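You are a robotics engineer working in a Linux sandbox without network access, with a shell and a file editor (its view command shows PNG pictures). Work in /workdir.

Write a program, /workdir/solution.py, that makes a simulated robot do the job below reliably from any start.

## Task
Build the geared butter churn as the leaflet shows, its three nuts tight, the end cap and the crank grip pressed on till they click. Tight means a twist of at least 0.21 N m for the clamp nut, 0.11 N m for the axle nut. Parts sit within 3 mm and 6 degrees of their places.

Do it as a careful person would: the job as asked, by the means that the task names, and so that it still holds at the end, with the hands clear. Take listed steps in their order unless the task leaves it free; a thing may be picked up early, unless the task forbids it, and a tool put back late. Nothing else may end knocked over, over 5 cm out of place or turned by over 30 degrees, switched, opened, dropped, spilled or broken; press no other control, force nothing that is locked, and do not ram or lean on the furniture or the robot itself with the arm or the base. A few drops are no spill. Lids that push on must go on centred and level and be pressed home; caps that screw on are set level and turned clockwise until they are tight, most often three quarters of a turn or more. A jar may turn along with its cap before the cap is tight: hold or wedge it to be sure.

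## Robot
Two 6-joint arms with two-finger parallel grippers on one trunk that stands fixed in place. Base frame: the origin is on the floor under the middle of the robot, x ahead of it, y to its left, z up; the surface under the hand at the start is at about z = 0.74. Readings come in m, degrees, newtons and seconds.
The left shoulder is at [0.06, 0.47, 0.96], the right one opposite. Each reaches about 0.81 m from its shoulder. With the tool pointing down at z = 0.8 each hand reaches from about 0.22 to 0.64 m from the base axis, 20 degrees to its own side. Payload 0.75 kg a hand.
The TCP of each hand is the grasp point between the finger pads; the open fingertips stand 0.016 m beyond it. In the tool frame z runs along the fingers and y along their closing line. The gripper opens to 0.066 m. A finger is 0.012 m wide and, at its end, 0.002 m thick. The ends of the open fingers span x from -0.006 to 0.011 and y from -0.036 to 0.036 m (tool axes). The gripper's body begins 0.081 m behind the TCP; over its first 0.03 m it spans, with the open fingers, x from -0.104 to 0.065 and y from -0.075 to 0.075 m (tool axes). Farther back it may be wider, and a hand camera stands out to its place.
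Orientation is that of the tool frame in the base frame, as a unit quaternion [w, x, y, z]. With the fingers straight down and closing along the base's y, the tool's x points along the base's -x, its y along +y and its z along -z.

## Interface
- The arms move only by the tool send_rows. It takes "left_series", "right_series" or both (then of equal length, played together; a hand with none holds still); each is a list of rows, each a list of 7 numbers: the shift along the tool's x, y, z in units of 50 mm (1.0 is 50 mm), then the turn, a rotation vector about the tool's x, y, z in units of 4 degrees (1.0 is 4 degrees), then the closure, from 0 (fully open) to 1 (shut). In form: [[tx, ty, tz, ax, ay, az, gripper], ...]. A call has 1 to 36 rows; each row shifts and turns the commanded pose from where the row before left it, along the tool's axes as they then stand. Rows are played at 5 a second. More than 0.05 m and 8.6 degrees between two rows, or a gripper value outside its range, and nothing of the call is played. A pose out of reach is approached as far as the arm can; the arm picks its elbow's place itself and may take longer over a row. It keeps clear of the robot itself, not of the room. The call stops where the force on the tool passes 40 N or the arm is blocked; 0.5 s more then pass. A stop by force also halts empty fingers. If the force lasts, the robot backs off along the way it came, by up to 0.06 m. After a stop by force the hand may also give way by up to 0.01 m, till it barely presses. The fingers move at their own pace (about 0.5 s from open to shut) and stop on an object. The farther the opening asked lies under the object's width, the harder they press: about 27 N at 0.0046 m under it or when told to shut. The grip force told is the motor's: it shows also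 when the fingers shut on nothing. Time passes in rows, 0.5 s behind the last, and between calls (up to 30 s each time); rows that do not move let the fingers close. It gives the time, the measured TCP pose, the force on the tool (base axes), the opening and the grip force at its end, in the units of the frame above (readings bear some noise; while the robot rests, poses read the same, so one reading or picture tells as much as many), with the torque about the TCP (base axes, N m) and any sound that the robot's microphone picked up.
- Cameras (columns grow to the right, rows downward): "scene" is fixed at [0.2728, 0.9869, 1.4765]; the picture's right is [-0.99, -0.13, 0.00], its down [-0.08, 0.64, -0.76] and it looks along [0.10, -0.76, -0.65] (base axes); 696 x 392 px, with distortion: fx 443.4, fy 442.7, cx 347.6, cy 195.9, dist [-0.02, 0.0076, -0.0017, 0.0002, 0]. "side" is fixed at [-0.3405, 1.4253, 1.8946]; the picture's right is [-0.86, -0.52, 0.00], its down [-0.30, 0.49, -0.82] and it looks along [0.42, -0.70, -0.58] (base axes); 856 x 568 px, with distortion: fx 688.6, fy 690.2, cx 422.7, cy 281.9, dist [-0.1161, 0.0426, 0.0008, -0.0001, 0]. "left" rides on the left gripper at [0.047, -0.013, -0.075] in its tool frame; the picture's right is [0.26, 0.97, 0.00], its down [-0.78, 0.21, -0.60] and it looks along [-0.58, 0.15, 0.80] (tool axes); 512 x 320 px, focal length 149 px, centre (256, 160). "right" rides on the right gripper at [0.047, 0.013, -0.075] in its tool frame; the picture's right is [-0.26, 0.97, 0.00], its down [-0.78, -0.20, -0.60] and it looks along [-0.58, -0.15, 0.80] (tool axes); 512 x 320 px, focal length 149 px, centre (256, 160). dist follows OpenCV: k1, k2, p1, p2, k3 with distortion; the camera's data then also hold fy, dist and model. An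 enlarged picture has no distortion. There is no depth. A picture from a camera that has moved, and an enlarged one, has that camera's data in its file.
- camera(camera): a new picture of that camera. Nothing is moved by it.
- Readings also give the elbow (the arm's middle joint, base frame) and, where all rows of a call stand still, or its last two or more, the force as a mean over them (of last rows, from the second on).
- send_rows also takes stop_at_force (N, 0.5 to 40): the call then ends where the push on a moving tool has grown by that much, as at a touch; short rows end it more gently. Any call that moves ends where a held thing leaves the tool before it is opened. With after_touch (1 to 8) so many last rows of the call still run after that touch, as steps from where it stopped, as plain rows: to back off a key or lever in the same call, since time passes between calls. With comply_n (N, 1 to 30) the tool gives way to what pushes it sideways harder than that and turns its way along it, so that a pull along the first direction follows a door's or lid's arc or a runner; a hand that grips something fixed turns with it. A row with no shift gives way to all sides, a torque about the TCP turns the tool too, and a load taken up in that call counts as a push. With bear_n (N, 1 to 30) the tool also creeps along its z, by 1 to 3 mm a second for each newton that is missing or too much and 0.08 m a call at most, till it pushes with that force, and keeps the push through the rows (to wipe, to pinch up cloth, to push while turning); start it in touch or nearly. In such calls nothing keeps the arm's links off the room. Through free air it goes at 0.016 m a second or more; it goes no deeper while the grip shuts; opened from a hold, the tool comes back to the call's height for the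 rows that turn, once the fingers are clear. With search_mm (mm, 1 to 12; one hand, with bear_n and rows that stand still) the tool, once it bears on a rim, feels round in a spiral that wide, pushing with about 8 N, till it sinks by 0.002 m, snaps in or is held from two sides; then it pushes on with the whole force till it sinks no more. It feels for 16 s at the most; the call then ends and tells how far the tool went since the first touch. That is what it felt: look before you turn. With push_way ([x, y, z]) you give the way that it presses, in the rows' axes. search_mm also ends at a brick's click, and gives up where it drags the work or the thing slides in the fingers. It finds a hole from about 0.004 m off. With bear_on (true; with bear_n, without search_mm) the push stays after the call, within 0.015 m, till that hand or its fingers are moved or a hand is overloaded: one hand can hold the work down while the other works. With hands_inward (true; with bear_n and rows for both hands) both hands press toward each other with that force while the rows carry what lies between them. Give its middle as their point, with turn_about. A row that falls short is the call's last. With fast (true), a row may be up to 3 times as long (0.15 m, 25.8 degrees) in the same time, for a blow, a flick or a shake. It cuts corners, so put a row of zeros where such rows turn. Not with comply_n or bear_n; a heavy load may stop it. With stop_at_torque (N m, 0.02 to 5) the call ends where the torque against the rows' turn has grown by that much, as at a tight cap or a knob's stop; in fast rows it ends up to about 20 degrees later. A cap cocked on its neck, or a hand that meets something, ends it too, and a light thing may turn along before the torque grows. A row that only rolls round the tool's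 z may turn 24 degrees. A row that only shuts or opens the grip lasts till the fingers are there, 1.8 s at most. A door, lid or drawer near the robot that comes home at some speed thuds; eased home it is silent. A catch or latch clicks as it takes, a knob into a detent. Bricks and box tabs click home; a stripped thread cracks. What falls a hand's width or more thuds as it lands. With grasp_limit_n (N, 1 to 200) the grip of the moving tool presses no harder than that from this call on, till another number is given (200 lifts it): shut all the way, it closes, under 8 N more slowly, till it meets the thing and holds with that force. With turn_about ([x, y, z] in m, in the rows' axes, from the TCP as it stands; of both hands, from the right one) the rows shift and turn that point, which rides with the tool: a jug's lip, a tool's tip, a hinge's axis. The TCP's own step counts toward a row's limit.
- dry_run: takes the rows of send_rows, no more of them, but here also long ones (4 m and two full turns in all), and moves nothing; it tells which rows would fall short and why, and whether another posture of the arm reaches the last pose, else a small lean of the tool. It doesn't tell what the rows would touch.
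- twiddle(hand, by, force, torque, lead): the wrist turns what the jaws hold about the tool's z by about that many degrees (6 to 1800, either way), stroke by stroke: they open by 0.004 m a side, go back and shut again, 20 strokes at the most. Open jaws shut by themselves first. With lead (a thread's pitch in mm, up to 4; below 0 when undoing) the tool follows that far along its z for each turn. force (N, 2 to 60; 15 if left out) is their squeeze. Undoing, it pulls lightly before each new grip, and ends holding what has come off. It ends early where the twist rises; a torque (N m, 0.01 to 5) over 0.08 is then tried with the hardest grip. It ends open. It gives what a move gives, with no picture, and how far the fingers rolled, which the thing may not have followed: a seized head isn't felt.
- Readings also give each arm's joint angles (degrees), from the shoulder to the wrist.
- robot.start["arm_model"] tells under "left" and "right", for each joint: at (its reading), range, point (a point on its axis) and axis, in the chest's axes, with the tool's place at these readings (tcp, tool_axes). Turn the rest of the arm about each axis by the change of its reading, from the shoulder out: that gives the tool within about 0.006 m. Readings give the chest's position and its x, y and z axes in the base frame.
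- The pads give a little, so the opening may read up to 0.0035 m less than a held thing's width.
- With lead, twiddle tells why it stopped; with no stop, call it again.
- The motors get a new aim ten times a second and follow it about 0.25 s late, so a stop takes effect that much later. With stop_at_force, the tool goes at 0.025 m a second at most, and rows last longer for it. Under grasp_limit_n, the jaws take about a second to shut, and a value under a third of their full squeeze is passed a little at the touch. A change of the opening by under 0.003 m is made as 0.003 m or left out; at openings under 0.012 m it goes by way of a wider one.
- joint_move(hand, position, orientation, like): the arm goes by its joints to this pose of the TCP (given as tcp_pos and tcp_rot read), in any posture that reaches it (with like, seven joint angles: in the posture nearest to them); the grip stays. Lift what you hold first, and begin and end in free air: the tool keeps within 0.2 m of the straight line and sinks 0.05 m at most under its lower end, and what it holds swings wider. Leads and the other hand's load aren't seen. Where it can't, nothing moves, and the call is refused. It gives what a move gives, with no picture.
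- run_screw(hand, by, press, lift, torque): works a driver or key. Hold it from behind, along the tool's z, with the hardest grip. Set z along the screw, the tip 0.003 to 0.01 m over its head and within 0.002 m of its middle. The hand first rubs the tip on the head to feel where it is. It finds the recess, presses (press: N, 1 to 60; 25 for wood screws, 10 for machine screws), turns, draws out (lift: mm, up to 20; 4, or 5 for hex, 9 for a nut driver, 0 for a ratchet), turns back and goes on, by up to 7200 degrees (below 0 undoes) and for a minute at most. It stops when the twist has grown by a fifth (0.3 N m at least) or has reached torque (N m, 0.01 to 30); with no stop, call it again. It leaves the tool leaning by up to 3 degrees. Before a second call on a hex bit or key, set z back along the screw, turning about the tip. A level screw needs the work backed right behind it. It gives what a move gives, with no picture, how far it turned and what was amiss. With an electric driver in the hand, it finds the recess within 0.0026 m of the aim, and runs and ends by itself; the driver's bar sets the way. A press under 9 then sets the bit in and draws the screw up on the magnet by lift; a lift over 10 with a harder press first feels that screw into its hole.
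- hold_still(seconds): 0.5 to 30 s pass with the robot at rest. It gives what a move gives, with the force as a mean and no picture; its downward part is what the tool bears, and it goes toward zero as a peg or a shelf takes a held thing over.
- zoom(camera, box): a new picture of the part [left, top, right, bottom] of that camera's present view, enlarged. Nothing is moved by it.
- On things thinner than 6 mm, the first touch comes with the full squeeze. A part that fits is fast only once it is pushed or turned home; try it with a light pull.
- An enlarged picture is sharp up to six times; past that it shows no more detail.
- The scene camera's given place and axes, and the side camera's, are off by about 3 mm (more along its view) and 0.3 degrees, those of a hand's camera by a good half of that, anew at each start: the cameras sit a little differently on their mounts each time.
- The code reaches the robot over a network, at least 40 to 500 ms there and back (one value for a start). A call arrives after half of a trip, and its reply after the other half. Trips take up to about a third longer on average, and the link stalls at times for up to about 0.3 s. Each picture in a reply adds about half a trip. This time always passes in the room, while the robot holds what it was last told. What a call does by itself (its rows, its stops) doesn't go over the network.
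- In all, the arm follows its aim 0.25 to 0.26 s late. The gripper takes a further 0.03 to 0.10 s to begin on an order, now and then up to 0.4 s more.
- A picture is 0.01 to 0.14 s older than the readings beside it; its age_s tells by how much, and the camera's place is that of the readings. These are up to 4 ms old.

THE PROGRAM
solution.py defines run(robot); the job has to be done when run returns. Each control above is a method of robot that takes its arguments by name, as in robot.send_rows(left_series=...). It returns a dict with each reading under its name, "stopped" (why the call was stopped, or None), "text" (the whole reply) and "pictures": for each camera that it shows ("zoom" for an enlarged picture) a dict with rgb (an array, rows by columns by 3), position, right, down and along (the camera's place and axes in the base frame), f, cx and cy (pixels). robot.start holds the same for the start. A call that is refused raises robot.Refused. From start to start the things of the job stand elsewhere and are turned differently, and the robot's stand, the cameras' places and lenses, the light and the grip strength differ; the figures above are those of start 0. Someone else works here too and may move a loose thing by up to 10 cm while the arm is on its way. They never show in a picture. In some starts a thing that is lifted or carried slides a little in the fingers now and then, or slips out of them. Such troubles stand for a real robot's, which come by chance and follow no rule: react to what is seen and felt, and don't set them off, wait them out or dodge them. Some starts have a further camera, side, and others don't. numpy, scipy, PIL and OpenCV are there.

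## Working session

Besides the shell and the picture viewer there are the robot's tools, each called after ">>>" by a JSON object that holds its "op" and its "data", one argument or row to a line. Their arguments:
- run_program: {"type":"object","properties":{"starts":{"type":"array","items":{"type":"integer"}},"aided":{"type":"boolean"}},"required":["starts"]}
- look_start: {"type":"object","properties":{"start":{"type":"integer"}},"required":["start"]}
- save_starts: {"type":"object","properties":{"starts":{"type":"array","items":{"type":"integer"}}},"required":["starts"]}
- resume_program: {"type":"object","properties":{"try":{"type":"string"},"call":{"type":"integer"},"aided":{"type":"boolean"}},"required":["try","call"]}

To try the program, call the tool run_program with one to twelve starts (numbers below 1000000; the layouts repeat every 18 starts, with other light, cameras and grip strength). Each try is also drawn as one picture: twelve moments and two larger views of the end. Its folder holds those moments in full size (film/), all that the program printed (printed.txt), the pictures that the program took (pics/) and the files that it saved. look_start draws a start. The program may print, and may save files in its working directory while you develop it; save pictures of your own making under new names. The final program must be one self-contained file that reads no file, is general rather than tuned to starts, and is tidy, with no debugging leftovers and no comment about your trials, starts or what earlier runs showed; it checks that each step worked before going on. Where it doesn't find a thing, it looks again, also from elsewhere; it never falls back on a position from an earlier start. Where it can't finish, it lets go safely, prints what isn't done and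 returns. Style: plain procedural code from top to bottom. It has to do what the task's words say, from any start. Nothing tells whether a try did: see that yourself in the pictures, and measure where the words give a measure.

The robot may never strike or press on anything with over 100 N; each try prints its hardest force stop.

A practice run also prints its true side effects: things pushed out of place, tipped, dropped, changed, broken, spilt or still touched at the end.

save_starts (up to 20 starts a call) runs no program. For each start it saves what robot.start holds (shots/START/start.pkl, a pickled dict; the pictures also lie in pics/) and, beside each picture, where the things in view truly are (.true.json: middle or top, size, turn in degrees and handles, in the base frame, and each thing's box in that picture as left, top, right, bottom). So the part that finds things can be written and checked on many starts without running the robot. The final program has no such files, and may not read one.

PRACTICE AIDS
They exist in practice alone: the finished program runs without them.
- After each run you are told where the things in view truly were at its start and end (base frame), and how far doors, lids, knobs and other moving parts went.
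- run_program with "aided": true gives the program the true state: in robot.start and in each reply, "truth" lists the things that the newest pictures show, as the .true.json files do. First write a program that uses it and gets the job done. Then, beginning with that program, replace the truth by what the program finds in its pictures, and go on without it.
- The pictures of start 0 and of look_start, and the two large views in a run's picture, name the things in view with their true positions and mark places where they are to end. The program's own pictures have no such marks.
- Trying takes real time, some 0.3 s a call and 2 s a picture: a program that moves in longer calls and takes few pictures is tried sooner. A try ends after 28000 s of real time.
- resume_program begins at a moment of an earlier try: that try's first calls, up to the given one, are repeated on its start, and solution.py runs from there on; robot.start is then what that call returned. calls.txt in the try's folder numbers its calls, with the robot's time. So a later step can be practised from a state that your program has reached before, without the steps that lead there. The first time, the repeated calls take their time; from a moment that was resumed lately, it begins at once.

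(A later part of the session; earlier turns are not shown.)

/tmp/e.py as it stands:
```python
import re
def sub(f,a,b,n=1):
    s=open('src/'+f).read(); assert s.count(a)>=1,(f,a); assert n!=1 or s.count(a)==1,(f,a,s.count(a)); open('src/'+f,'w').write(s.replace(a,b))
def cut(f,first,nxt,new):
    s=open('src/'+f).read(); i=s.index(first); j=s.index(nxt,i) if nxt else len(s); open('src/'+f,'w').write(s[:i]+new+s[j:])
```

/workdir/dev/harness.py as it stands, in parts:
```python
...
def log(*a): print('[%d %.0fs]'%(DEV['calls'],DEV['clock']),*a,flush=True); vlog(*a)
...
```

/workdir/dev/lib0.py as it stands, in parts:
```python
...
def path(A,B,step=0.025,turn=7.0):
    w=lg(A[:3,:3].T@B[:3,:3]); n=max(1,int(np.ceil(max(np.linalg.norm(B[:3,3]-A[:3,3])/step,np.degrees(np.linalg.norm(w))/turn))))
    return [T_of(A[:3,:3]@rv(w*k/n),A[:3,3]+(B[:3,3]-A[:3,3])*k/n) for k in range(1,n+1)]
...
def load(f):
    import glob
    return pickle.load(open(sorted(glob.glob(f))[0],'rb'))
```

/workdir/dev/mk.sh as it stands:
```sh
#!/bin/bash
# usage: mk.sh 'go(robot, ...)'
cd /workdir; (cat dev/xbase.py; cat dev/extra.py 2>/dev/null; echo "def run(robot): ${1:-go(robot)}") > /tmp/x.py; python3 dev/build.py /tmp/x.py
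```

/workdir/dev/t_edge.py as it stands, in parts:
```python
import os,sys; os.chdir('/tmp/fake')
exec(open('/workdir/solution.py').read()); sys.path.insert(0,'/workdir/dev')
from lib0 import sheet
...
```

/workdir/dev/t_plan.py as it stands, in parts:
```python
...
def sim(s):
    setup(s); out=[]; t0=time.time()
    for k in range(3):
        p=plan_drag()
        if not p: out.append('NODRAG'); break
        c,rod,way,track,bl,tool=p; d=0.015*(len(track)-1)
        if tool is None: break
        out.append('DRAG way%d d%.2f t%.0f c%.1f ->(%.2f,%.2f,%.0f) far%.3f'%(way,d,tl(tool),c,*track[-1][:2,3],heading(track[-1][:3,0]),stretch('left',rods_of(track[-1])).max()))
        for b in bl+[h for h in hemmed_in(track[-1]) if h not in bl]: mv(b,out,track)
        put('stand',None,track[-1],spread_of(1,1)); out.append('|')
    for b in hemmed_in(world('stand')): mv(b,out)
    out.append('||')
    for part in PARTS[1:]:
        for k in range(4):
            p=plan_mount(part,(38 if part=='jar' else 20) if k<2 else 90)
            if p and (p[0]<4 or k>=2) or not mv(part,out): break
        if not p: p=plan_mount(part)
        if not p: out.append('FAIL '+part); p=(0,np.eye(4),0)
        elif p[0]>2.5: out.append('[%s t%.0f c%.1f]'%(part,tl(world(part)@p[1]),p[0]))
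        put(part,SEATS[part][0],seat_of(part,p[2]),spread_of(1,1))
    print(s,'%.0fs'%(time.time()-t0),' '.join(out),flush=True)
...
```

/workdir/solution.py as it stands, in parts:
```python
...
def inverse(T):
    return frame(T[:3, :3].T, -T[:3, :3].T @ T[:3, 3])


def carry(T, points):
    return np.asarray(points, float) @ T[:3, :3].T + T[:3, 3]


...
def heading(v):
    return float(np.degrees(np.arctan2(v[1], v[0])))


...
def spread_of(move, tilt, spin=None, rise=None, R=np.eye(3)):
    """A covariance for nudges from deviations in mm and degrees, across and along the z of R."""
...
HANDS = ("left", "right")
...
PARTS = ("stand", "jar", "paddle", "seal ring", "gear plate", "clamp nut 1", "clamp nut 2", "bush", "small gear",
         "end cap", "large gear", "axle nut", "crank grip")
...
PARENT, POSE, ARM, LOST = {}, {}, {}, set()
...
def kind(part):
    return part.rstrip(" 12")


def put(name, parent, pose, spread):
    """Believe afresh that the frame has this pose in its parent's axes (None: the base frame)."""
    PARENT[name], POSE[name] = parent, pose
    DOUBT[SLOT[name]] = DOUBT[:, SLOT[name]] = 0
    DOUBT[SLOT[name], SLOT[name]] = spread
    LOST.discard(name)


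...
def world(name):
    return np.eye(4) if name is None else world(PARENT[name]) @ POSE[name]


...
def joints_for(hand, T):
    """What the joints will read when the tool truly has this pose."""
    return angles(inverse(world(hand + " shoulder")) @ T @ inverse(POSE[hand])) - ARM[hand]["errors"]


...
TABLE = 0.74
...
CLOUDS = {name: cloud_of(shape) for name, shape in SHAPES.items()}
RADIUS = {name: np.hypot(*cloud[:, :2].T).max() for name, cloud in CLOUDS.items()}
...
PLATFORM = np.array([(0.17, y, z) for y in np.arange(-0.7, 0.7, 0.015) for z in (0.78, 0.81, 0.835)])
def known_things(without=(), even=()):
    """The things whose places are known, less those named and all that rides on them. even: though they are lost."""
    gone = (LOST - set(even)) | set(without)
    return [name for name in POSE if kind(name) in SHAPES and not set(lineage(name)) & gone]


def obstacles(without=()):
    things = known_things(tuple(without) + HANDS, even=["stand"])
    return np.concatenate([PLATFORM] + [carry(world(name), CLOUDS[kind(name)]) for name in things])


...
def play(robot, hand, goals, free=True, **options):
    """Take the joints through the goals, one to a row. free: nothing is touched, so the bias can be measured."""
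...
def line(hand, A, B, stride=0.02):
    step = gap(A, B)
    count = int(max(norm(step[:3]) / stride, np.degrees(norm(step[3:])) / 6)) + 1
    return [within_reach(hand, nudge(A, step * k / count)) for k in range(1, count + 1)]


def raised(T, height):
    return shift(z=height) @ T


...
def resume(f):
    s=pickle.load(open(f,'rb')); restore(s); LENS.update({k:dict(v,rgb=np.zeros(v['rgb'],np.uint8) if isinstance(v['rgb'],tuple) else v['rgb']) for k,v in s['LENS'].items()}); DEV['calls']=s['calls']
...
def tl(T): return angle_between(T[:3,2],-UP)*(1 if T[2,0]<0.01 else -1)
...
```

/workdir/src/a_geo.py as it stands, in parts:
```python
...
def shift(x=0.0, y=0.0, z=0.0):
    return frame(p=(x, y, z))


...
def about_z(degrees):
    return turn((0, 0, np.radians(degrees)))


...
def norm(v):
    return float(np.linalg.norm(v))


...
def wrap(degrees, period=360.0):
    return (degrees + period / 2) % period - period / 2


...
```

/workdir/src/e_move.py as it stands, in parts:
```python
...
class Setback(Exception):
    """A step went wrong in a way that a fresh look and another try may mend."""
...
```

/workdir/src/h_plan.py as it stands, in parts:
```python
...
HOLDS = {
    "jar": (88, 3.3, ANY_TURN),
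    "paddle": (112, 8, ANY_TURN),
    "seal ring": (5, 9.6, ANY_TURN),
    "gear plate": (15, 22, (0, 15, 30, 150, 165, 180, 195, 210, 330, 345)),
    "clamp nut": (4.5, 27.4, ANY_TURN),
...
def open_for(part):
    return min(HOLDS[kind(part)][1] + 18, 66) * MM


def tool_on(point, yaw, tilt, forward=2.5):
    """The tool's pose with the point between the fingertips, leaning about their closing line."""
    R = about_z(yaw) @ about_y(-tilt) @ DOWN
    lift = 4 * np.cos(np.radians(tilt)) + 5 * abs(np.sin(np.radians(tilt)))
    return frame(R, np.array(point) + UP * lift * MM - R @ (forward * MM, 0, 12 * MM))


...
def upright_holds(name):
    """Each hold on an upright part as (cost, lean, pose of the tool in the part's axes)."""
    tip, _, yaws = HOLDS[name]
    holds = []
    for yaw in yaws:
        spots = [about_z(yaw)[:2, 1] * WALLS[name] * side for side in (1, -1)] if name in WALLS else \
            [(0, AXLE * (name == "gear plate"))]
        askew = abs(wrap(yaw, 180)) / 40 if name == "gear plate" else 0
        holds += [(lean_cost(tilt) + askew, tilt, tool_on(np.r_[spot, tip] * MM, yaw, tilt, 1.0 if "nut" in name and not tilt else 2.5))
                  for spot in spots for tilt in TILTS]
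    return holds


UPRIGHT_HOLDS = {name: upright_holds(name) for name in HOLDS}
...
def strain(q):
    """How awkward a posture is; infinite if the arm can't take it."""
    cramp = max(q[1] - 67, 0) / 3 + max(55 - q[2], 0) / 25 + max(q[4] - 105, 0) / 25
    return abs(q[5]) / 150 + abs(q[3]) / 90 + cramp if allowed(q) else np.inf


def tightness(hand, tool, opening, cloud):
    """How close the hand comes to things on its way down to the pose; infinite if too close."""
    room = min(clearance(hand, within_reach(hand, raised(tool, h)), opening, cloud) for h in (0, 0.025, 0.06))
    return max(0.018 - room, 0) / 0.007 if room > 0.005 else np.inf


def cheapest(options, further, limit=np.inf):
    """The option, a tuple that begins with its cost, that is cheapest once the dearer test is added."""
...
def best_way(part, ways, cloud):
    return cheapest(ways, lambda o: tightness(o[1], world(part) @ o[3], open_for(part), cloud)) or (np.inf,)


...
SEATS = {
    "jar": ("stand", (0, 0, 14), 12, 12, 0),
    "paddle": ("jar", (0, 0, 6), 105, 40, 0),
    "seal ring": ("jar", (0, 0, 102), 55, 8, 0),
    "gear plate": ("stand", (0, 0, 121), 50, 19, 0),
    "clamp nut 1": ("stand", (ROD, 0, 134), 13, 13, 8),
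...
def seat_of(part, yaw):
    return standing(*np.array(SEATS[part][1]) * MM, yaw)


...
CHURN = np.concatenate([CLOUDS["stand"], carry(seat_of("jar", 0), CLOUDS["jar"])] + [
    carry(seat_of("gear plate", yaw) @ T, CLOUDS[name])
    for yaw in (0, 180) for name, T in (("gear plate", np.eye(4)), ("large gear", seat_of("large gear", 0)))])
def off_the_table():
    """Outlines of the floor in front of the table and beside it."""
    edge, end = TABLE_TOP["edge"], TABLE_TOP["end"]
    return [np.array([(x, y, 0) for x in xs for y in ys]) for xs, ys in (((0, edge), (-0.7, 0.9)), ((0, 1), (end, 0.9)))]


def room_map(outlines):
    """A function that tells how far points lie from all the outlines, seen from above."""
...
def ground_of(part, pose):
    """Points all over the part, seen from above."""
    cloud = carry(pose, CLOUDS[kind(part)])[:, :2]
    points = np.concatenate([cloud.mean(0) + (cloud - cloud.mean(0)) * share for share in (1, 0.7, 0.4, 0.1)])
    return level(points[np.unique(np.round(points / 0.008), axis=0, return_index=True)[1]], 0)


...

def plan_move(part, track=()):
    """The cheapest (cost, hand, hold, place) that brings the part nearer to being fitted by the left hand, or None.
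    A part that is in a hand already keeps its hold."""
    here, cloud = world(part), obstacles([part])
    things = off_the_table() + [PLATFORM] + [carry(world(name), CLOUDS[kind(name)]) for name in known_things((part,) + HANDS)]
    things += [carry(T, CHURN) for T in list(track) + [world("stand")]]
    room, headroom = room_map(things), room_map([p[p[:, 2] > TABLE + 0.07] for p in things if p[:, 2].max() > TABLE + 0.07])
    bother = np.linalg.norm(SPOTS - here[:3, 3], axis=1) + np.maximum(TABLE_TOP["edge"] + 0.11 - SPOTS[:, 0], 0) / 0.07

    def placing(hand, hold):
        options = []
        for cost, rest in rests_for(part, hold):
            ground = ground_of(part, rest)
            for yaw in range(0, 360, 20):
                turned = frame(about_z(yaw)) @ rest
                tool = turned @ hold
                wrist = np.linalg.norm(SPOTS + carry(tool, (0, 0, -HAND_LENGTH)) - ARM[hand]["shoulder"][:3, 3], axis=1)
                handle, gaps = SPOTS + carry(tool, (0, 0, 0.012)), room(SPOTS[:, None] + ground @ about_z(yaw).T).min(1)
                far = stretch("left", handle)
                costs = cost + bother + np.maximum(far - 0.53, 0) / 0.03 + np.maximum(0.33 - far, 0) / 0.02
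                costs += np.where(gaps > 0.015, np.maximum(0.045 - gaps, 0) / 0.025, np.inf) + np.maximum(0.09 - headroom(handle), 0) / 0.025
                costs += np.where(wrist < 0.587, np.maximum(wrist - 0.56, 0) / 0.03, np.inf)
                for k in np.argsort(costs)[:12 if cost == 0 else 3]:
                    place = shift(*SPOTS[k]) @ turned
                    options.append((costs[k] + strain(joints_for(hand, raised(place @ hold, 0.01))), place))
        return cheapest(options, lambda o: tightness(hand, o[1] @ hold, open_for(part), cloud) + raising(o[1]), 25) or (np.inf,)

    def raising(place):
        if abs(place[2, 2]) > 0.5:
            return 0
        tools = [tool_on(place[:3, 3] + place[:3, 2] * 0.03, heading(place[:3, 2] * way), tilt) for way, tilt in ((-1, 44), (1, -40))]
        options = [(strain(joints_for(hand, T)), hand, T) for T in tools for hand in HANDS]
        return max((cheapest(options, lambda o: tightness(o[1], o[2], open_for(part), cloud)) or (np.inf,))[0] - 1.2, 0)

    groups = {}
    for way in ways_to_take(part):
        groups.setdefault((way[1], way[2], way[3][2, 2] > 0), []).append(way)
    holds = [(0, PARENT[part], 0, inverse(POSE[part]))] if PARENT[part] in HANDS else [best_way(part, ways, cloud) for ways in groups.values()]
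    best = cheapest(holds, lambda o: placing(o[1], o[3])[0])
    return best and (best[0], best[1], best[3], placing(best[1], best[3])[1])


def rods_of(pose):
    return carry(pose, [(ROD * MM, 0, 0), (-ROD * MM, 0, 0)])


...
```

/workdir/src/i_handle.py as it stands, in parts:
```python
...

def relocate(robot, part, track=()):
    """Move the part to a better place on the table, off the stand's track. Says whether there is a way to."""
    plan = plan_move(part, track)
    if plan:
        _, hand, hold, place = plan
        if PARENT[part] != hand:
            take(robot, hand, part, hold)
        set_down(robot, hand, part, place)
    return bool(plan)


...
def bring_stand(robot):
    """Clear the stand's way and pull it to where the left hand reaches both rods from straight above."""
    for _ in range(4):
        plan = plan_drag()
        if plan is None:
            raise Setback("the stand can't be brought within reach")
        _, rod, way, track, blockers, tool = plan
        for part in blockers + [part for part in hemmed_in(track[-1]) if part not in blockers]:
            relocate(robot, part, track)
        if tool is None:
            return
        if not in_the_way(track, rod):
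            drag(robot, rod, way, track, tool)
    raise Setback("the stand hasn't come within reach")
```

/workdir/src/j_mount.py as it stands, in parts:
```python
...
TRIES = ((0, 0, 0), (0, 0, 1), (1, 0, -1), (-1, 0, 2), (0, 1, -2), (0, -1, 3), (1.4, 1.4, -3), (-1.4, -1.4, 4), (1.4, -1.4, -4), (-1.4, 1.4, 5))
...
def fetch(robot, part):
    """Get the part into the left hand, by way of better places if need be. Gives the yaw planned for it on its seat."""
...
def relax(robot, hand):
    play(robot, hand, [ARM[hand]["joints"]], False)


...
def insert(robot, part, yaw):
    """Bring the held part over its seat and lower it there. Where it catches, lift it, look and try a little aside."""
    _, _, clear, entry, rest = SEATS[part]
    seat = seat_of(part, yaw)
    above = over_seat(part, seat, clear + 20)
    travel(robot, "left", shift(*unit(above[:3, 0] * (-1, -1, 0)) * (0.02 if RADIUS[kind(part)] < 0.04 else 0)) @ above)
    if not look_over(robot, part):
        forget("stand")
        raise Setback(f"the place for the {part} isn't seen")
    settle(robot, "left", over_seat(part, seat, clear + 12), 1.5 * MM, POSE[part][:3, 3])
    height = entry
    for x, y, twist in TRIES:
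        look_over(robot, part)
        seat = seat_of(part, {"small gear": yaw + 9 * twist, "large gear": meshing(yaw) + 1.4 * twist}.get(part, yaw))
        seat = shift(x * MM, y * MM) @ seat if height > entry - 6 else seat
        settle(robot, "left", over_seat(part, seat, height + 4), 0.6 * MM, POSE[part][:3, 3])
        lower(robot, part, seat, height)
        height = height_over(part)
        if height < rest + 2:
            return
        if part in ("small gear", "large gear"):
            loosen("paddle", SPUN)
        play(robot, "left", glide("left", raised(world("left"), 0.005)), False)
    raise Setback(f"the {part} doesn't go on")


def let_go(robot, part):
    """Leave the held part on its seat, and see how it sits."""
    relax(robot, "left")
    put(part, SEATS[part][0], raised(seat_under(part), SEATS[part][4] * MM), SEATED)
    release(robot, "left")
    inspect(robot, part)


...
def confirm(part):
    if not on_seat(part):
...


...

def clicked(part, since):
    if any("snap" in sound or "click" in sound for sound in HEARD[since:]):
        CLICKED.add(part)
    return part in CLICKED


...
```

```bash
cd /workdir && cat > /tmp/ed4.py <<'E'
exec(open('/tmp/e.py').read())
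sub('j_mount.py','''        clicked(part, since)
        let_go(robot, part)
        confirm(part)
''','''        let_go(robot, part)
        clicked(part, since)
        confirm(part)
''')
sub('j_mount.py','''    clicked(part, since)
    relax(robot, "left")
    play(robot, "left", line("left", world("left"), raised(world("left"), 0.035), 0.008), False)
''','''    relax(robot, "left")
    play(robot, "left", line("left", world("left"), raised(world("left"), 0.035), 0.008), False)
    clicked(part, since)
''')
sub('j_mount.py','''    for x, y, twist in TRIES:
''','''    for count, (x, y, twist) in enumerate(TRIES):
''')
sub('j_mount.py','''        if height < rest + 2:
            return
''','''        if height < rest + 2 or count > 1 and height < min(rest + 4.5, entry - 8):
            return
''')
cut('h_plan.py','def plan_move(','    bother =','''def plan_move(part, reserved=(), ignored=()):
    """The cheapest (cost, hand, hold, place) that brings the part nearer to being fitted by the left hand, or None.
    A part that is in a hand already keeps its hold. reserved: outlines to keep off. ignored: parts that may be cleared away."""
    here, cloud, known = world(part), obstacles((part,) + ignored), {}
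    things = [carry(world(name), CLOUDS[kind(name)]) for name in known_things((part,) + ignored + HANDS)]
    things += off_the_table() + [PLATFORM, carry(world("stand"), CHURN)] + list(reserved)
    room, headroom = room_map(things), room_map([p[p[:, 2] > TABLE + 0.07] for p in things if p[:, 2].max() > TABLE + 0.07])
''')
cut('h_plan.py','        return cheapest(options, lambda o: tightness(hand, o[1] @ hold','    groups = {}','''        return cheapest(options, lambda o: tightness(hand, o[1] @ hold, open_for(part), cloud) + retaking(o[1]), 35) or (np.inf,)

    def retaking(place):
        key = place.tobytes()
        if key not in known:
            known[key] = next_trouble(part, place, cloud)
        return known[key]

''')
sub('h_plan.py','''def plan_move(''','''def next_trouble(part, place, cloud):
    """How hard it will be to go on from this place: for the left hand to take the part, or for a hand to stand it up."""
    if place[2, 2] < -0.5:
        return 0
    if place[2, 2] > 0.5:
        tools = [(cost, "left", place @ hold) for cost, tilt, hold in UPRIGHT_HOLDS[kind(part)] if tilt in (0, 20, 38)]
    else:
        waist = place[:3, 3] + place[:3, 2] * 0.03
        tools = [(1.8, hand, tool_on(waist, heading(place[:3, 2] * way), tilt)) for way, tilt in ((-1, 44), (1, -40)) for hand in HANDS]
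    options = [(cost + strain(joints_for(hand, T)), hand, T) for cost, hand, T in tools]
    best = cheapest(options, lambda o: tightness(o[1], o[2], open_for(part), cloud), 13)
    return max(best[0] - 3, 0) if best else 10


def plan_move(''')
sub('h_plan.py','''    holds = [(0, PARENT[part], 0, inverse(POSE[part]))] if PARENT[part] in HANDS else [best_way(part, ways, cloud) for ways in groups.values()]
''','''    holds = [(0, PARENT[part], 0, inverse(POSE[part]))] if PARENT[part] in HANDS else \\
        [best_way(part, ways, obstacles([part])) for ways in groups.values()]
''')
sub('h_plan.py','''def rods_of(pose):''','''def plan_clearing(part, cost):
    """A place for the part that costs much less than this, as an outline, with the smaller parts that lie on it."""
    small = tuple(other for other in PARTS if PARENT[other] is None and RADIUS[kind(other)] < RADIUS[kind(part)] and other != part)
    plan = plan_move(part, ignored=small)
    if not plan:
        return None, []
    outline = carry(plan[3], CLOUDS[kind(part)])
    room = room_map([outline])
    blockers = [other for other in small if room(carry(world(other), CLOUDS[kind(other)])).min() < 0.03]
    return outline, blockers * bool(plan[0] + 1.5 + len(blockers) < cost)


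def rods_of(pose):''')
cut('i_handle.py','def relocate(','\n\n# ----','''def relocate(robot, part, reserved=()):
    """Move the part to a better place on the table, off the reserved outlines. Says whether there is a way to."""
    plan = plan_move(part, reserved)
    if PARENT[part] is None and not reserved and (not plan or plan[0] > 4.5):
        outline, blockers = plan_clearing(part, plan[0] if plan else np.inf)
        if any([relocate(robot, other, [outline]) for other in blockers]):
            plan = plan_move(part)
    if plan:
        _, hand, hold, place = plan
        if PARENT[part] != hand:
            take(robot, hand, part, hold)
        set_down(robot, hand, part, place)
    return bool(plan)
''')
sub('i_handle.py','relocate(robot, part, track)','relocate(robot, part, [carry(pose, CHURN) for pose in track])')
E
python3 /tmp/ed4.py; cat > dev/t_cp.py <<'E'
# plan simulation from a checkpoint, using the program's own relocate/fetch with handling stubbed
import os,sys; os.makedirs('/tmp/fake',exist_ok=True); F=[os.path.abspath(f) for f in sys.argv[1:]]; os.chdir('/tmp/fake')
exec(open('/workdir/solution.py').read())
_pm=plan_move; LAST={}
def plan_move(part,*a,**k):
    p=_pm(part,*a,**k)
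    if not k: LAST[part]=p
    if not p and not k: out.append('NOMOVE '+part)
    return p
_pt=plan_mount
def plan_mount(part,*a):
    LAST['m']=_pt(part,*a); return LAST['m']
def take(robot,hand,part,hold): LAST['hold']=hold; LAST['tl']=tl(world(part)@hold)
def set_down(robot,hand,part,place):
    out.append('%s:%s%.0f>(%.2f,%.2f)c%.1f'%(''.join(w[:2] for w in part.split()),hand[0],LAST['tl'],*place[:2,3],LAST[part][0])); put(part,None,place,spread_of(1,1))
def drag(robot,rod,way,track,tool):
    out.append('DRAG->(%.2f,%.2f,%.0f)'%(*track[-1][:2,3],heading(track[-1][:3,0]))); put('stand',None,track[-1],spread_of(1,1))
for f in F:
    resume(f); out=[]; t0=time.time()
    try:
        if PARENT['jar'] is None: bring_stand(None)
        out.append('||')
        for part in PARTS[1:]:
            if PARENT[part] is None:
                yaw=fetch(None,part)
                if LAST['m'][0]>2.8: out.append('[%s t%.0f c%.1f]'%(part,LAST['tl'],LAST['m'][0]))
                put(part,SEATS[part][0],seat_of(part,yaw),spread_of(1,1))
    except Setback as e: out.append('SETBACK '+str(e))
    print(f.split('/')[-3][-2:],'%.0fs'%(time.time()-t0),' '.join(out),flush=True)
E
dev/mk.sh; cat > dev/tc.sh <<'E'
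#!/bin/bash
cd /workdir; printf '%s\n' "$@" | OMP_NUM_THREADS=1 xargs -P2 -n3 python3 dev/t_cp.py | sort
E
chmod +x dev/tc.sh; dev/tc.sh runs/038_start*/cp/step4.pkl | sed 's/ crgr.*//'
```

```text
2322 lines
46 11s || gepl:r10>(0.46,-0.04)c3.9 clnu1:r0>(0.30,0.00)c2.0 lage:r10>(0.32,0.02)c2.1
47 6s || gepl:r44>(0.32,0.18)c5.5 axnu:r0>(0.34,0.02)c0.8
48 14s || smge:l0>(0.52,0.30)c0.4 lage:l10>(0.40,0.46)c1.4 gepl:r0>(0.36,-0.02)c1.9 clnu1:r10>(0.34,0.02)c1.2 clnu2:r0>(0.34,0.02)c0.9
49 15s || gepl:r0>(0.34,-0.06)c2.1 clnu2:r10>(0.30,-0.02)c2.5 lage:r0>(0.30,-0.02)c1.4 axnu:r0>(0.30,-0.02)c1.4
50 10s || smge:l0>(0.44,0.26)c0.4 gepl:r38>(0.40,0.12)c4.7 clnu1:l20>(0.46,0.14)c1.6 clnu2:l10>(0.48,0.16)c0.7 lage:r20>(0.40,0.06)c2.1 axnu:r20>(0.40,0.06)c1.8
51 10s || gepl:r10>(0.42,0.02)c1.3 clnu2:r0>(0.34,0.02)c0.8 lage:r0>(0.34,0.02)c1.1 axnu:r0>(0.34,0.02)c0.8
52 14s || gepl:r10>(0.42,-0.08)c6.7 clnu1:r10>(0.32,0.04)c1.1 lage:r0>(0.32,0.02)c1.2 axnu:r10>(0.34,0.02)c1.0
53 7s || gepl:r49>(0.42,0.14)c4.9 clnu1:l38>(0.48,0.16)c3.4 smge:r20>(0.40,0.06)c1.5 lage:r10>(0.38,0.04)c1.7 axnu:l44>(0.46,0.18)c3.8
54 12s || gepl:l30>(0.56,0.48)c4.0 lage:r10>(0.36,0.04)c1.1
55 13s || gepl:r20>(0.46,-0.02)c8.7 gepl:l-30>(0.42,0.56)c4.4 smge:r10>(0.36,0.04)c1.5 axnu:r20>(0.40,0.06)c1.5
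56 7s || gepl:l30>(0.56,0.54)c4.3 clnu1:l20>(0.56,0.30)c2.5 axnu:r0>(0.32,0.02)c0.9
57 10s || [gear plate t20 c3.5] lage:r0>(0.30,0.00)c0.8
```

```bash
cd /workdir && dev/tc.sh runs/03[57]_start*/cp/step0.pkl > /tmp/pa.txt; grep -c . /tmp/pa.txt; grep -E "SETBACK|NOMOVE" /tmp/pa.txt | cut -c1-250; sed -E 's/^([0-9]+ [0-9]+s).*\|\|/\1/' /tmp/pa.txt | grep -oE "^[0-9]+ [0-9]+s|[a-z0-9]+:[lr][-0-9]+>[^ ]*c([5-9]|1[0-9])\.[0-9]|\[[^]]*\]" | grep -v crgr | tr '\n' ' ' | fold -w 220
```

```text
18
42 11s seri:l0>(0.58,0.46)c0.4 NOMOVE bush DRAG->(0.41,0.19,-67) bu:l49>(0.44,0.36)c7.0 || gepl:r10>(0.46,-0.02)c3.3 clnu2:r44>(0.38,0.02)c4.6 lage:r10>(0.34,0.02)c1.1 axnu:r0>(0.32,0.02)c1.2 crgr:r-40>(0.36,0.04)c4.9
28 14s [gear plate t10 c3.0] 29 9s gepl:r44>(0.32,0.18)c5.6 30 20s 31 23s 32 11s 33 17s 34 20s gepl:r10>(0.42,-0.08)c6.8 [gear plate t20 c3.0] 35 11s 36 9s 37 12s gepl:r20>(0.46,-0.02)c8.6 38 11s 39 15s [gear plate t20 c
3.7] 40 13s 41 13s gepl:r0>(0.46,-0.02)c5.3 42 11s 43 8s 44 11s 45 7s 
```

```bash
cd /workdir && python3 - <<'E'
import glob,re,pickle,numpy as np,os
for d in sorted(glob.glob('runs/03[4578]_start*')):
    f=d+'/log.txt' if os.path.exists(d+'/log.txt') else d+'/printed.txt'
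    L=open(f).read().splitlines()
    for i,l in enumerate(L):
        m=re.match(r"Setback: the (.*) (isn't where it was$|lies otherwise|has been moved)",l)
        if m and 'RECOVER' in L[i+1]:
            n=int(L[i+1][1:].split()[0]); p=m[1]
            try:
                a=pickle.load(open(d+'/cp/rec%d.pkl'%n,'rb'))
                nx=sorted(int(os.path.basename(x)[:-4]) for x in glob.glob(d+'/cp/[0-9]*.pkl'))
                prev=[k for k in nx if k<n][-1]; a=pickle.load(open(d+'/cp/%d.pkl'%prev,'rb'))
                for k in nx:
                    if k>=n:
                        b=pickle.load(open(d+'/cp/%d.pkl'%k,'rb'))
                        if p not in b['LOST']: break
                A,B=a['POSE'][p][:2,3],b['POSE'][p][:2,3]
                if np.linalg.norm(A-B)>0.015: print(d[5:],n,p,(A*1e3).round(),'->',((B-A)*1e3).round(),'%.0f'%(np.linalg.norm(A-B)*1e3))
            except Exception as e: print(d,p,'?',e)
E
```

```text
034_start22 960 axle nut [ 356. -281.] -> [45. 80.] 92
034_start25 141 jar [723. 158.] -> [95. 19.] 97
034_start26 706 bush [221.  45.] -> [ 28. -67.] 72
035_start30 227 seal ring [357. 319.] -> [-28.  56.] 63
035_start31 482 clamp nut 2 [320.  31.] -> [ -86. -251.] 265
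038_start53 307 gear plate [423. 141.] -> [-23.   8.] 25
038_start56 142 paddle [382. 536.] -> [-92. -32.] 98
```

```bash
cd /workdir && python3 - <<'E'
s=open('dev/t_cp.py').read()
head=s[:s.index('for f in F:')].replace("F=[os.path.abspath(f) for f in sys.argv[1:]]","import glob; F=sorted(glob.glob('/workdir/runs/03[578]_start*/cp/step0.pkl'))")
open('dev/t_mc.py','w').write(head+'''
_take=take; _drag=drag
def shove(part):
    if part!=LAST.get('victim'): return
    LAST['victim']=None; room=room_map([carry(world(n),CLOUDS[kind(n)]) for n in known_things((part,)+HANDS)]+off_the_table())
    for _ in range(200):
        T=shift(*about_z(rng.uniform(0,360))[:,0]*rng.uniform(0.06,0.1))@world(part)
        if room(ground_of(part,T)).min()>0.012:
            out.append('SHOVE %s (%.2f,%.2f)'%(part,*T[:2,3])); put(part,None,T,spread_of(1,1)); raise Setback('moved')
def take(robot,hand,part,hold): shove(part); _take(robot,hand,part,hold)
def drag(*a): shove('stand'); _drag(*a)
def again(f,*a):
    for k in range(3):
        try: return f(None,*a)
        except Setback as e:
            if k==2: raise
for seed in map(int,sys.argv[1:]):
    rng=np.random.default_rng(seed); f=F[rng.integers(len(F))]; resume(f); out=[]; t0=time.time(); v=LAST['victim']=PARTS[seed%13]
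    try:
        again(bring_stand)
        for part in PARTS[1:]:
            yaw=again(fetch,part)
            if LAST['m'][0]>4: out.append('[%s t%.0f c%.1f]'%(part,LAST['tl'],LAST['m'][0]))
            put(part,SEATS[part][0],seat_of(part,yaw),spread_of(1,1))
            if LAST['victim'] is None and PARTS.index(part)>=max(PARTS.index(v),4): break
    except Setback as e: out.append('SETBACK '+str(e))
    print(seed,f.split('/')[-3][-2:],'%.0fs'%(time.time()-t0),' '.join(out),flush=True)
''')
E
seq 0 129 | OMP_NUM_THREADS=1 timeout 3000 xargs -P2 -n13 python3 dev/t_mc.py > /tmp/mc.txt 2>&1; wc -l /tmp/mc.txt
```

```text
130 /tmp/mc.txt
```

```bash
cd /workdir && grep -c SHOVE /tmp/mc.txt; grep -E "SETBACK|Error|\[" /tmp/mc.txt | sed -E 's/^([0-9]+ [0-9]+ [0-9]+s).*SHOVE/\1 SHOVE/' | cut -c1-260
```

```text
127
17 50 7s SHOVE gear plate (0.61,-0.09) NOMOVE gear plate NOMOVE gear plate SETBACK the gear plate can't be taken in a way that lets it be fitted
53 50 18s SHOVE jar (0.56,0.42) ja:l0>(0.54,0.54)c0.2 NOMOVE seal ring bu:l10>(0.40,0.44)c1.8 NOMOVE seal ring NOMOVE seal ring NOMOVE seal ring NOMOVE seal ring NOMOVE seal ring NOMOVE seal ring NOMOVE seal ring SETBACK the stand hasn't come within reach
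60 33 13s SHOVE small gear (0.71,0.11) enca:l38>(0.56,0.30)c4.1 DRAG->(0.44,0.19,-83) gepl:r10>(0.40,-0.02)c1.8 clnu1:r0>(0.36,0.00)c1.4 NOMOVE small gear NOMOVE small gear NOMOVE small gear SETBACK the small gear can't be taken in a way that lets it be fitted
89 53 9s SHOVE axle nut (0.68,-0.03) NOMOVE axle nut NOMOVE axle nut SETBACK the axle nut can't be taken in a way that lets it be fitted
112 33 8s SHOVE small gear (0.66,0.04) enca:l38>(0.56,0.30)c3.5 DRAG->(0.44,0.19,-83) gepl:r10>(0.40,-0.02)c1.8 clnu1:r0>(0.36,0.00)c1.4 NOMOVE small gear NOMOVE small gear NOMOVE small gear SETBACK the small gear can't be taken in a way that lets it be fitted
```

```bash
cd /workdir; sed -n 98,107p src/b_shapes.py; grep "^17 \|^53 " /tmp/mc.txt | cut -c1-200
```

```text
def plate_shape():
    rim = np.concatenate([arc(14, -90, 90, 8, (ROD, 0)), arc(53.15, 15.3, 72.4, 8), arc(16.1, -1.1, 181.1, 10, (0, AXLE))[1:-1],
                          arc(53.15, 107.6, 164.7, 8), arc(14, 90, 270, 8, (-ROD, 0)), arc(53.15, 195.3, 344.7, 20)])
    return joined(slab(rim, 7.4, 12.6, BLUE, crease=40), hole(8.75, 7.4, 12.6, BLUE, sides=24),
                  hole(4.9, 7.4, 12.6, BLUE, (ROD, 0)), hole(4.9, 7.4, 12.6, BLUE, (-ROD, 0)),
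                  lathe([(38, 0), (41, 0), (41, 7)], BLUE, strength=0.0),
                  lathe([(11, 12.6), (11, 22.9), (0, 22.9)], BLUE, (0, AXLE), 24),
                  lathe([(4, 22.9), (4, 51.2), (2.6, 51.3), (2.6, 62), (1.6, 63), (0, 63)], STEEL, (0, AXLE), 16))


17 50 7s ja:l0>(0.58,0.56)c0.2 NOMOVE seal ring bu:l10>(0.40,0.46)c1.5 DRAG->(0.57,0.38,97) smge:l0>(0.44,0.26)c0.3 SHOVE gear plate (0.61,-0.09) NOMOVE gear plate NOMOVE gear plate SETBACK the gear p
53 50 18s SHOVE jar (0.56,0.42) ja:l0>(0.54,0.54)c0.2 NOMOVE seal ring bu:l10>(0.40,0.44)c1.8 NOMOVE seal ring NOMOVE seal ring NOMOVE seal ring NOMOVE seal ring NOMOVE seal ring NOMOVE seal ring NOMO
```

```bash
cd /workdir && cat > /tmp/ed5.py <<'E'
exec(open('/tmp/e.py').read())
sub('h_plan.py','''(0, 15, 30, 150, 165, 180, 195, 210, 330, 345)),''','''ANY_TURN),''')
sub('h_plan.py','''        askew = abs(wrap(yaw, 180)) / 40 if name == "gear plate" else 0
''','''        askew = np.interp(abs(wrap(yaw, 180)), (0, 30, 90), (0, 0.75, 15)) * (name == "gear plate")
''')
sub('h_plan.py','''def plan_clearing(part, cost):''','''def plan_clearing(part, reserved, cost):''')
sub('h_plan.py','''plan_move(part, ignored=small)''','''plan_move(part, reserved, small)''')
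sub('i_handle.py','''    if PARENT[part] is None and not reserved and (not plan or plan[0] > 4.5):
        outline, blockers = plan_clearing(part, plan[0] if plan else np.inf)
        if any([relocate(robot, other, [outline]) for other in blockers]):
            plan = plan_move(part)
''','''    if PARENT[part] is None and (not plan or plan[0] > 4.5):
        outline, blockers = plan_clearing(part, reserved, plan[0] if plan else np.inf)
        if any([relocate(robot, other, reserved + (outline,)) for other in blockers]):
            plan = plan_move(part, reserved)
''')
sub('i_handle.py','[carry(pose, CHURN) for pose in track])','tuple(carry(pose, CHURN) for pose in track))')
E
python3 /tmp/ed5.py; sed -i 's/    if not k: LAST\[part\]=p/    k=len(a)>1\n    if not k: LAST[part]=p/' dev/t_cp.py dev/t_mc.py; dev/mk.sh; (python3 dev/t_mc.py 17 & python3 dev/t_mc.py 53; wait) | cut -c1-400; dev/tc.sh runs/038_start*/cp/step0.pkl | sed 's/ crgr.*//' | cut -c1-230
```

```text
2322 lines
17 50 13s ja:l0>(0.58,0.56)c0.2 NOMOVE seal ring pa:l0>(0.40,0.46)c1.3 seri:l0>(0.44,0.58)c1.4 bu:l10>(0.38,0.04)c2.1 DRAG->(0.53,0.35,105) bu:l0>(0.44,0.52)c0.6 smge:l0>(0.52,0.52)c0.6 SHOVE gear plate (0.61,-0.09) gepl:r49>(0.40,0.12)c9.4
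53 50 13s SHOVE jar (0.56,0.42) ja:l0>(0.54,0.54)c0.2 NOMOVE seal ring ja:l0>(0.58,0.54)c0.3 pa:l0>(0.40,0.46)c1.3 seri:l0>(0.44,0.58)c1.3 bu:l10>(0.38,0.04)c2.1 DRAG->(0.53,0.35,105) bu:l0>(0.44,0.52)c0.6 smge:l0>(0.52,0.52)c0.6 gepl:r38>(0.40,0.12)c4.8
46 15s seri:l0>(0.42,0.40)c0.3 DRAG->(0.41,0.17,105) || gepl:r10>(0.46,-0.04)c4.0 clnu1:r0>(0.30,0.00)c2.0 lage:r0>(0.36,0.00)c1.9
47 8s pa:l10>(0.56,0.56)c0.7 DRAG->(0.54,0.36,97) || gepl:r44>(0.32,0.18)c5.5 axnu:r0>(0.34,0.02)c0.8
48 23s enca:l0>(0.44,0.38)c0.4 smge:l0>(0.34,0.02)c0.5 axnu:l0>(0.54,0.46)c0.7 DRAG->(0.42,0.17,5) || smge:l0>(0.54,0.28)c0.4 lage:l10>(0.40,0.46)c1.3 gepl:r0>(0.36,-0.02)c1.8 clnu1:r10>(0.34,0.02)c1.2 clnu2:r0>(0.34,0.02)c0.9
49 22s smge:l0>(0.52,0.38)c0.3 clnu1:l0>(0.40,0.48)c0.5 DRAG->(0.37,0.15,-61) || gepl:r0>(0.38,-0.06)c1.6 clnu2:r10>(0.28,0.00)c2.4 lage:r0>(0.28,-0.02)c1.4 axnu:r0>(0.28,-0.00)c1.3
50 16s ja:l0>(0.58,0.56)c0.2 NOMOVE seal ring pa:l0>(0.40,0.46)c1.3 seri:l0>(0.44,0.58)c1.4 bu:l10>(0.38,0.04)c2.1 DRAG->(0.53,0.35,105) || bu:l0>(0.44,0.52)c0.6 smge:l0>(0.52,0.52)c0.6 gepl:r38>(0.40,0.12)c4.8 clnu1:l20>(0.46,0.1
51 16s ja:l0>(0.40,0.54)c0.4 bu:l0>(0.54,0.52)c0.4 smge:l20>(0.58,0.58)c2.0 enca:l38>(0.52,0.62)c3.3 DRAG->(0.49,0.23,83) || gepl:r10>(0.42,0.02)c1.4 clnu2:r0>(0.34,0.02)c0.8 lage:r0>(0.34,0.02)c1.2 axnu:r0>(0.34,0.02)c0.8
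52 23s clnu2:l20>(0.50,0.42)c1.2 smge:l0>(0.44,0.50)c0.5 DRAG->(0.43,0.18,93) || gepl:r20>(0.42,-0.02)c6.8 [gear plate t20 c2.9] clnu1:r0>(0.30,0.04)c1.3 lage:r0>(0.32,0.02)c1.3 axnu:r0>(0.34,0.02)c1.0
53 12s ja:l20>(0.52,0.58)c1.2 pa:l0>(0.40,0.46)c0.2 enca:l0>(0.38,0.62)c0.7 DRAG->(0.55,0.36,88) || gepl:r49>(0.42,0.14)c4.8 clnu1:l44>(0.50,0.18)c3.4 smge:r20>(0.40,0.06)c1.5 lage:r10>(0.38,0.04)c1.7 axnu:l44>(0.48,0.20)c4.3
54 10s smge:l0>(0.38,0.08)c0.4 || gepl:l38>(0.52,0.48)c4.7 lage:r10>(0.38,0.04)c1.3
55 17s ja:l0>(0.42,0.50)c0.4 enca:l0>(0.56,0.52)c0.2 DRAG->(0.51,0.30,-75) || gepl:r20>(0.46,-0.02)c8.5 gepl:l30>(0.42,0.52)c4.2 smge:r10>(0.36,0.04)c1.5 axnu:r20>(0.40,0.06)c1.5
56 12s clnu2:l20>(0.52,0.36)c1.9 bu:l0>(0.52,0.44)c0.4 || gepl:l30>(0.56,0.54)c4.1 clnu1:l20>(0.56,0.30)c2.5 axnu:r0>(0.32,0.02)c0.9
57 17s clnu1:l0>(0.32,0.02)c0.6 clnu2:l0>(0.40,0.50)c1.0 axnu:l0>(0.42,0.60)c0.6 || [gear plate t20 c3.1] lage:r0>(0.32,0.00)c0.8
```

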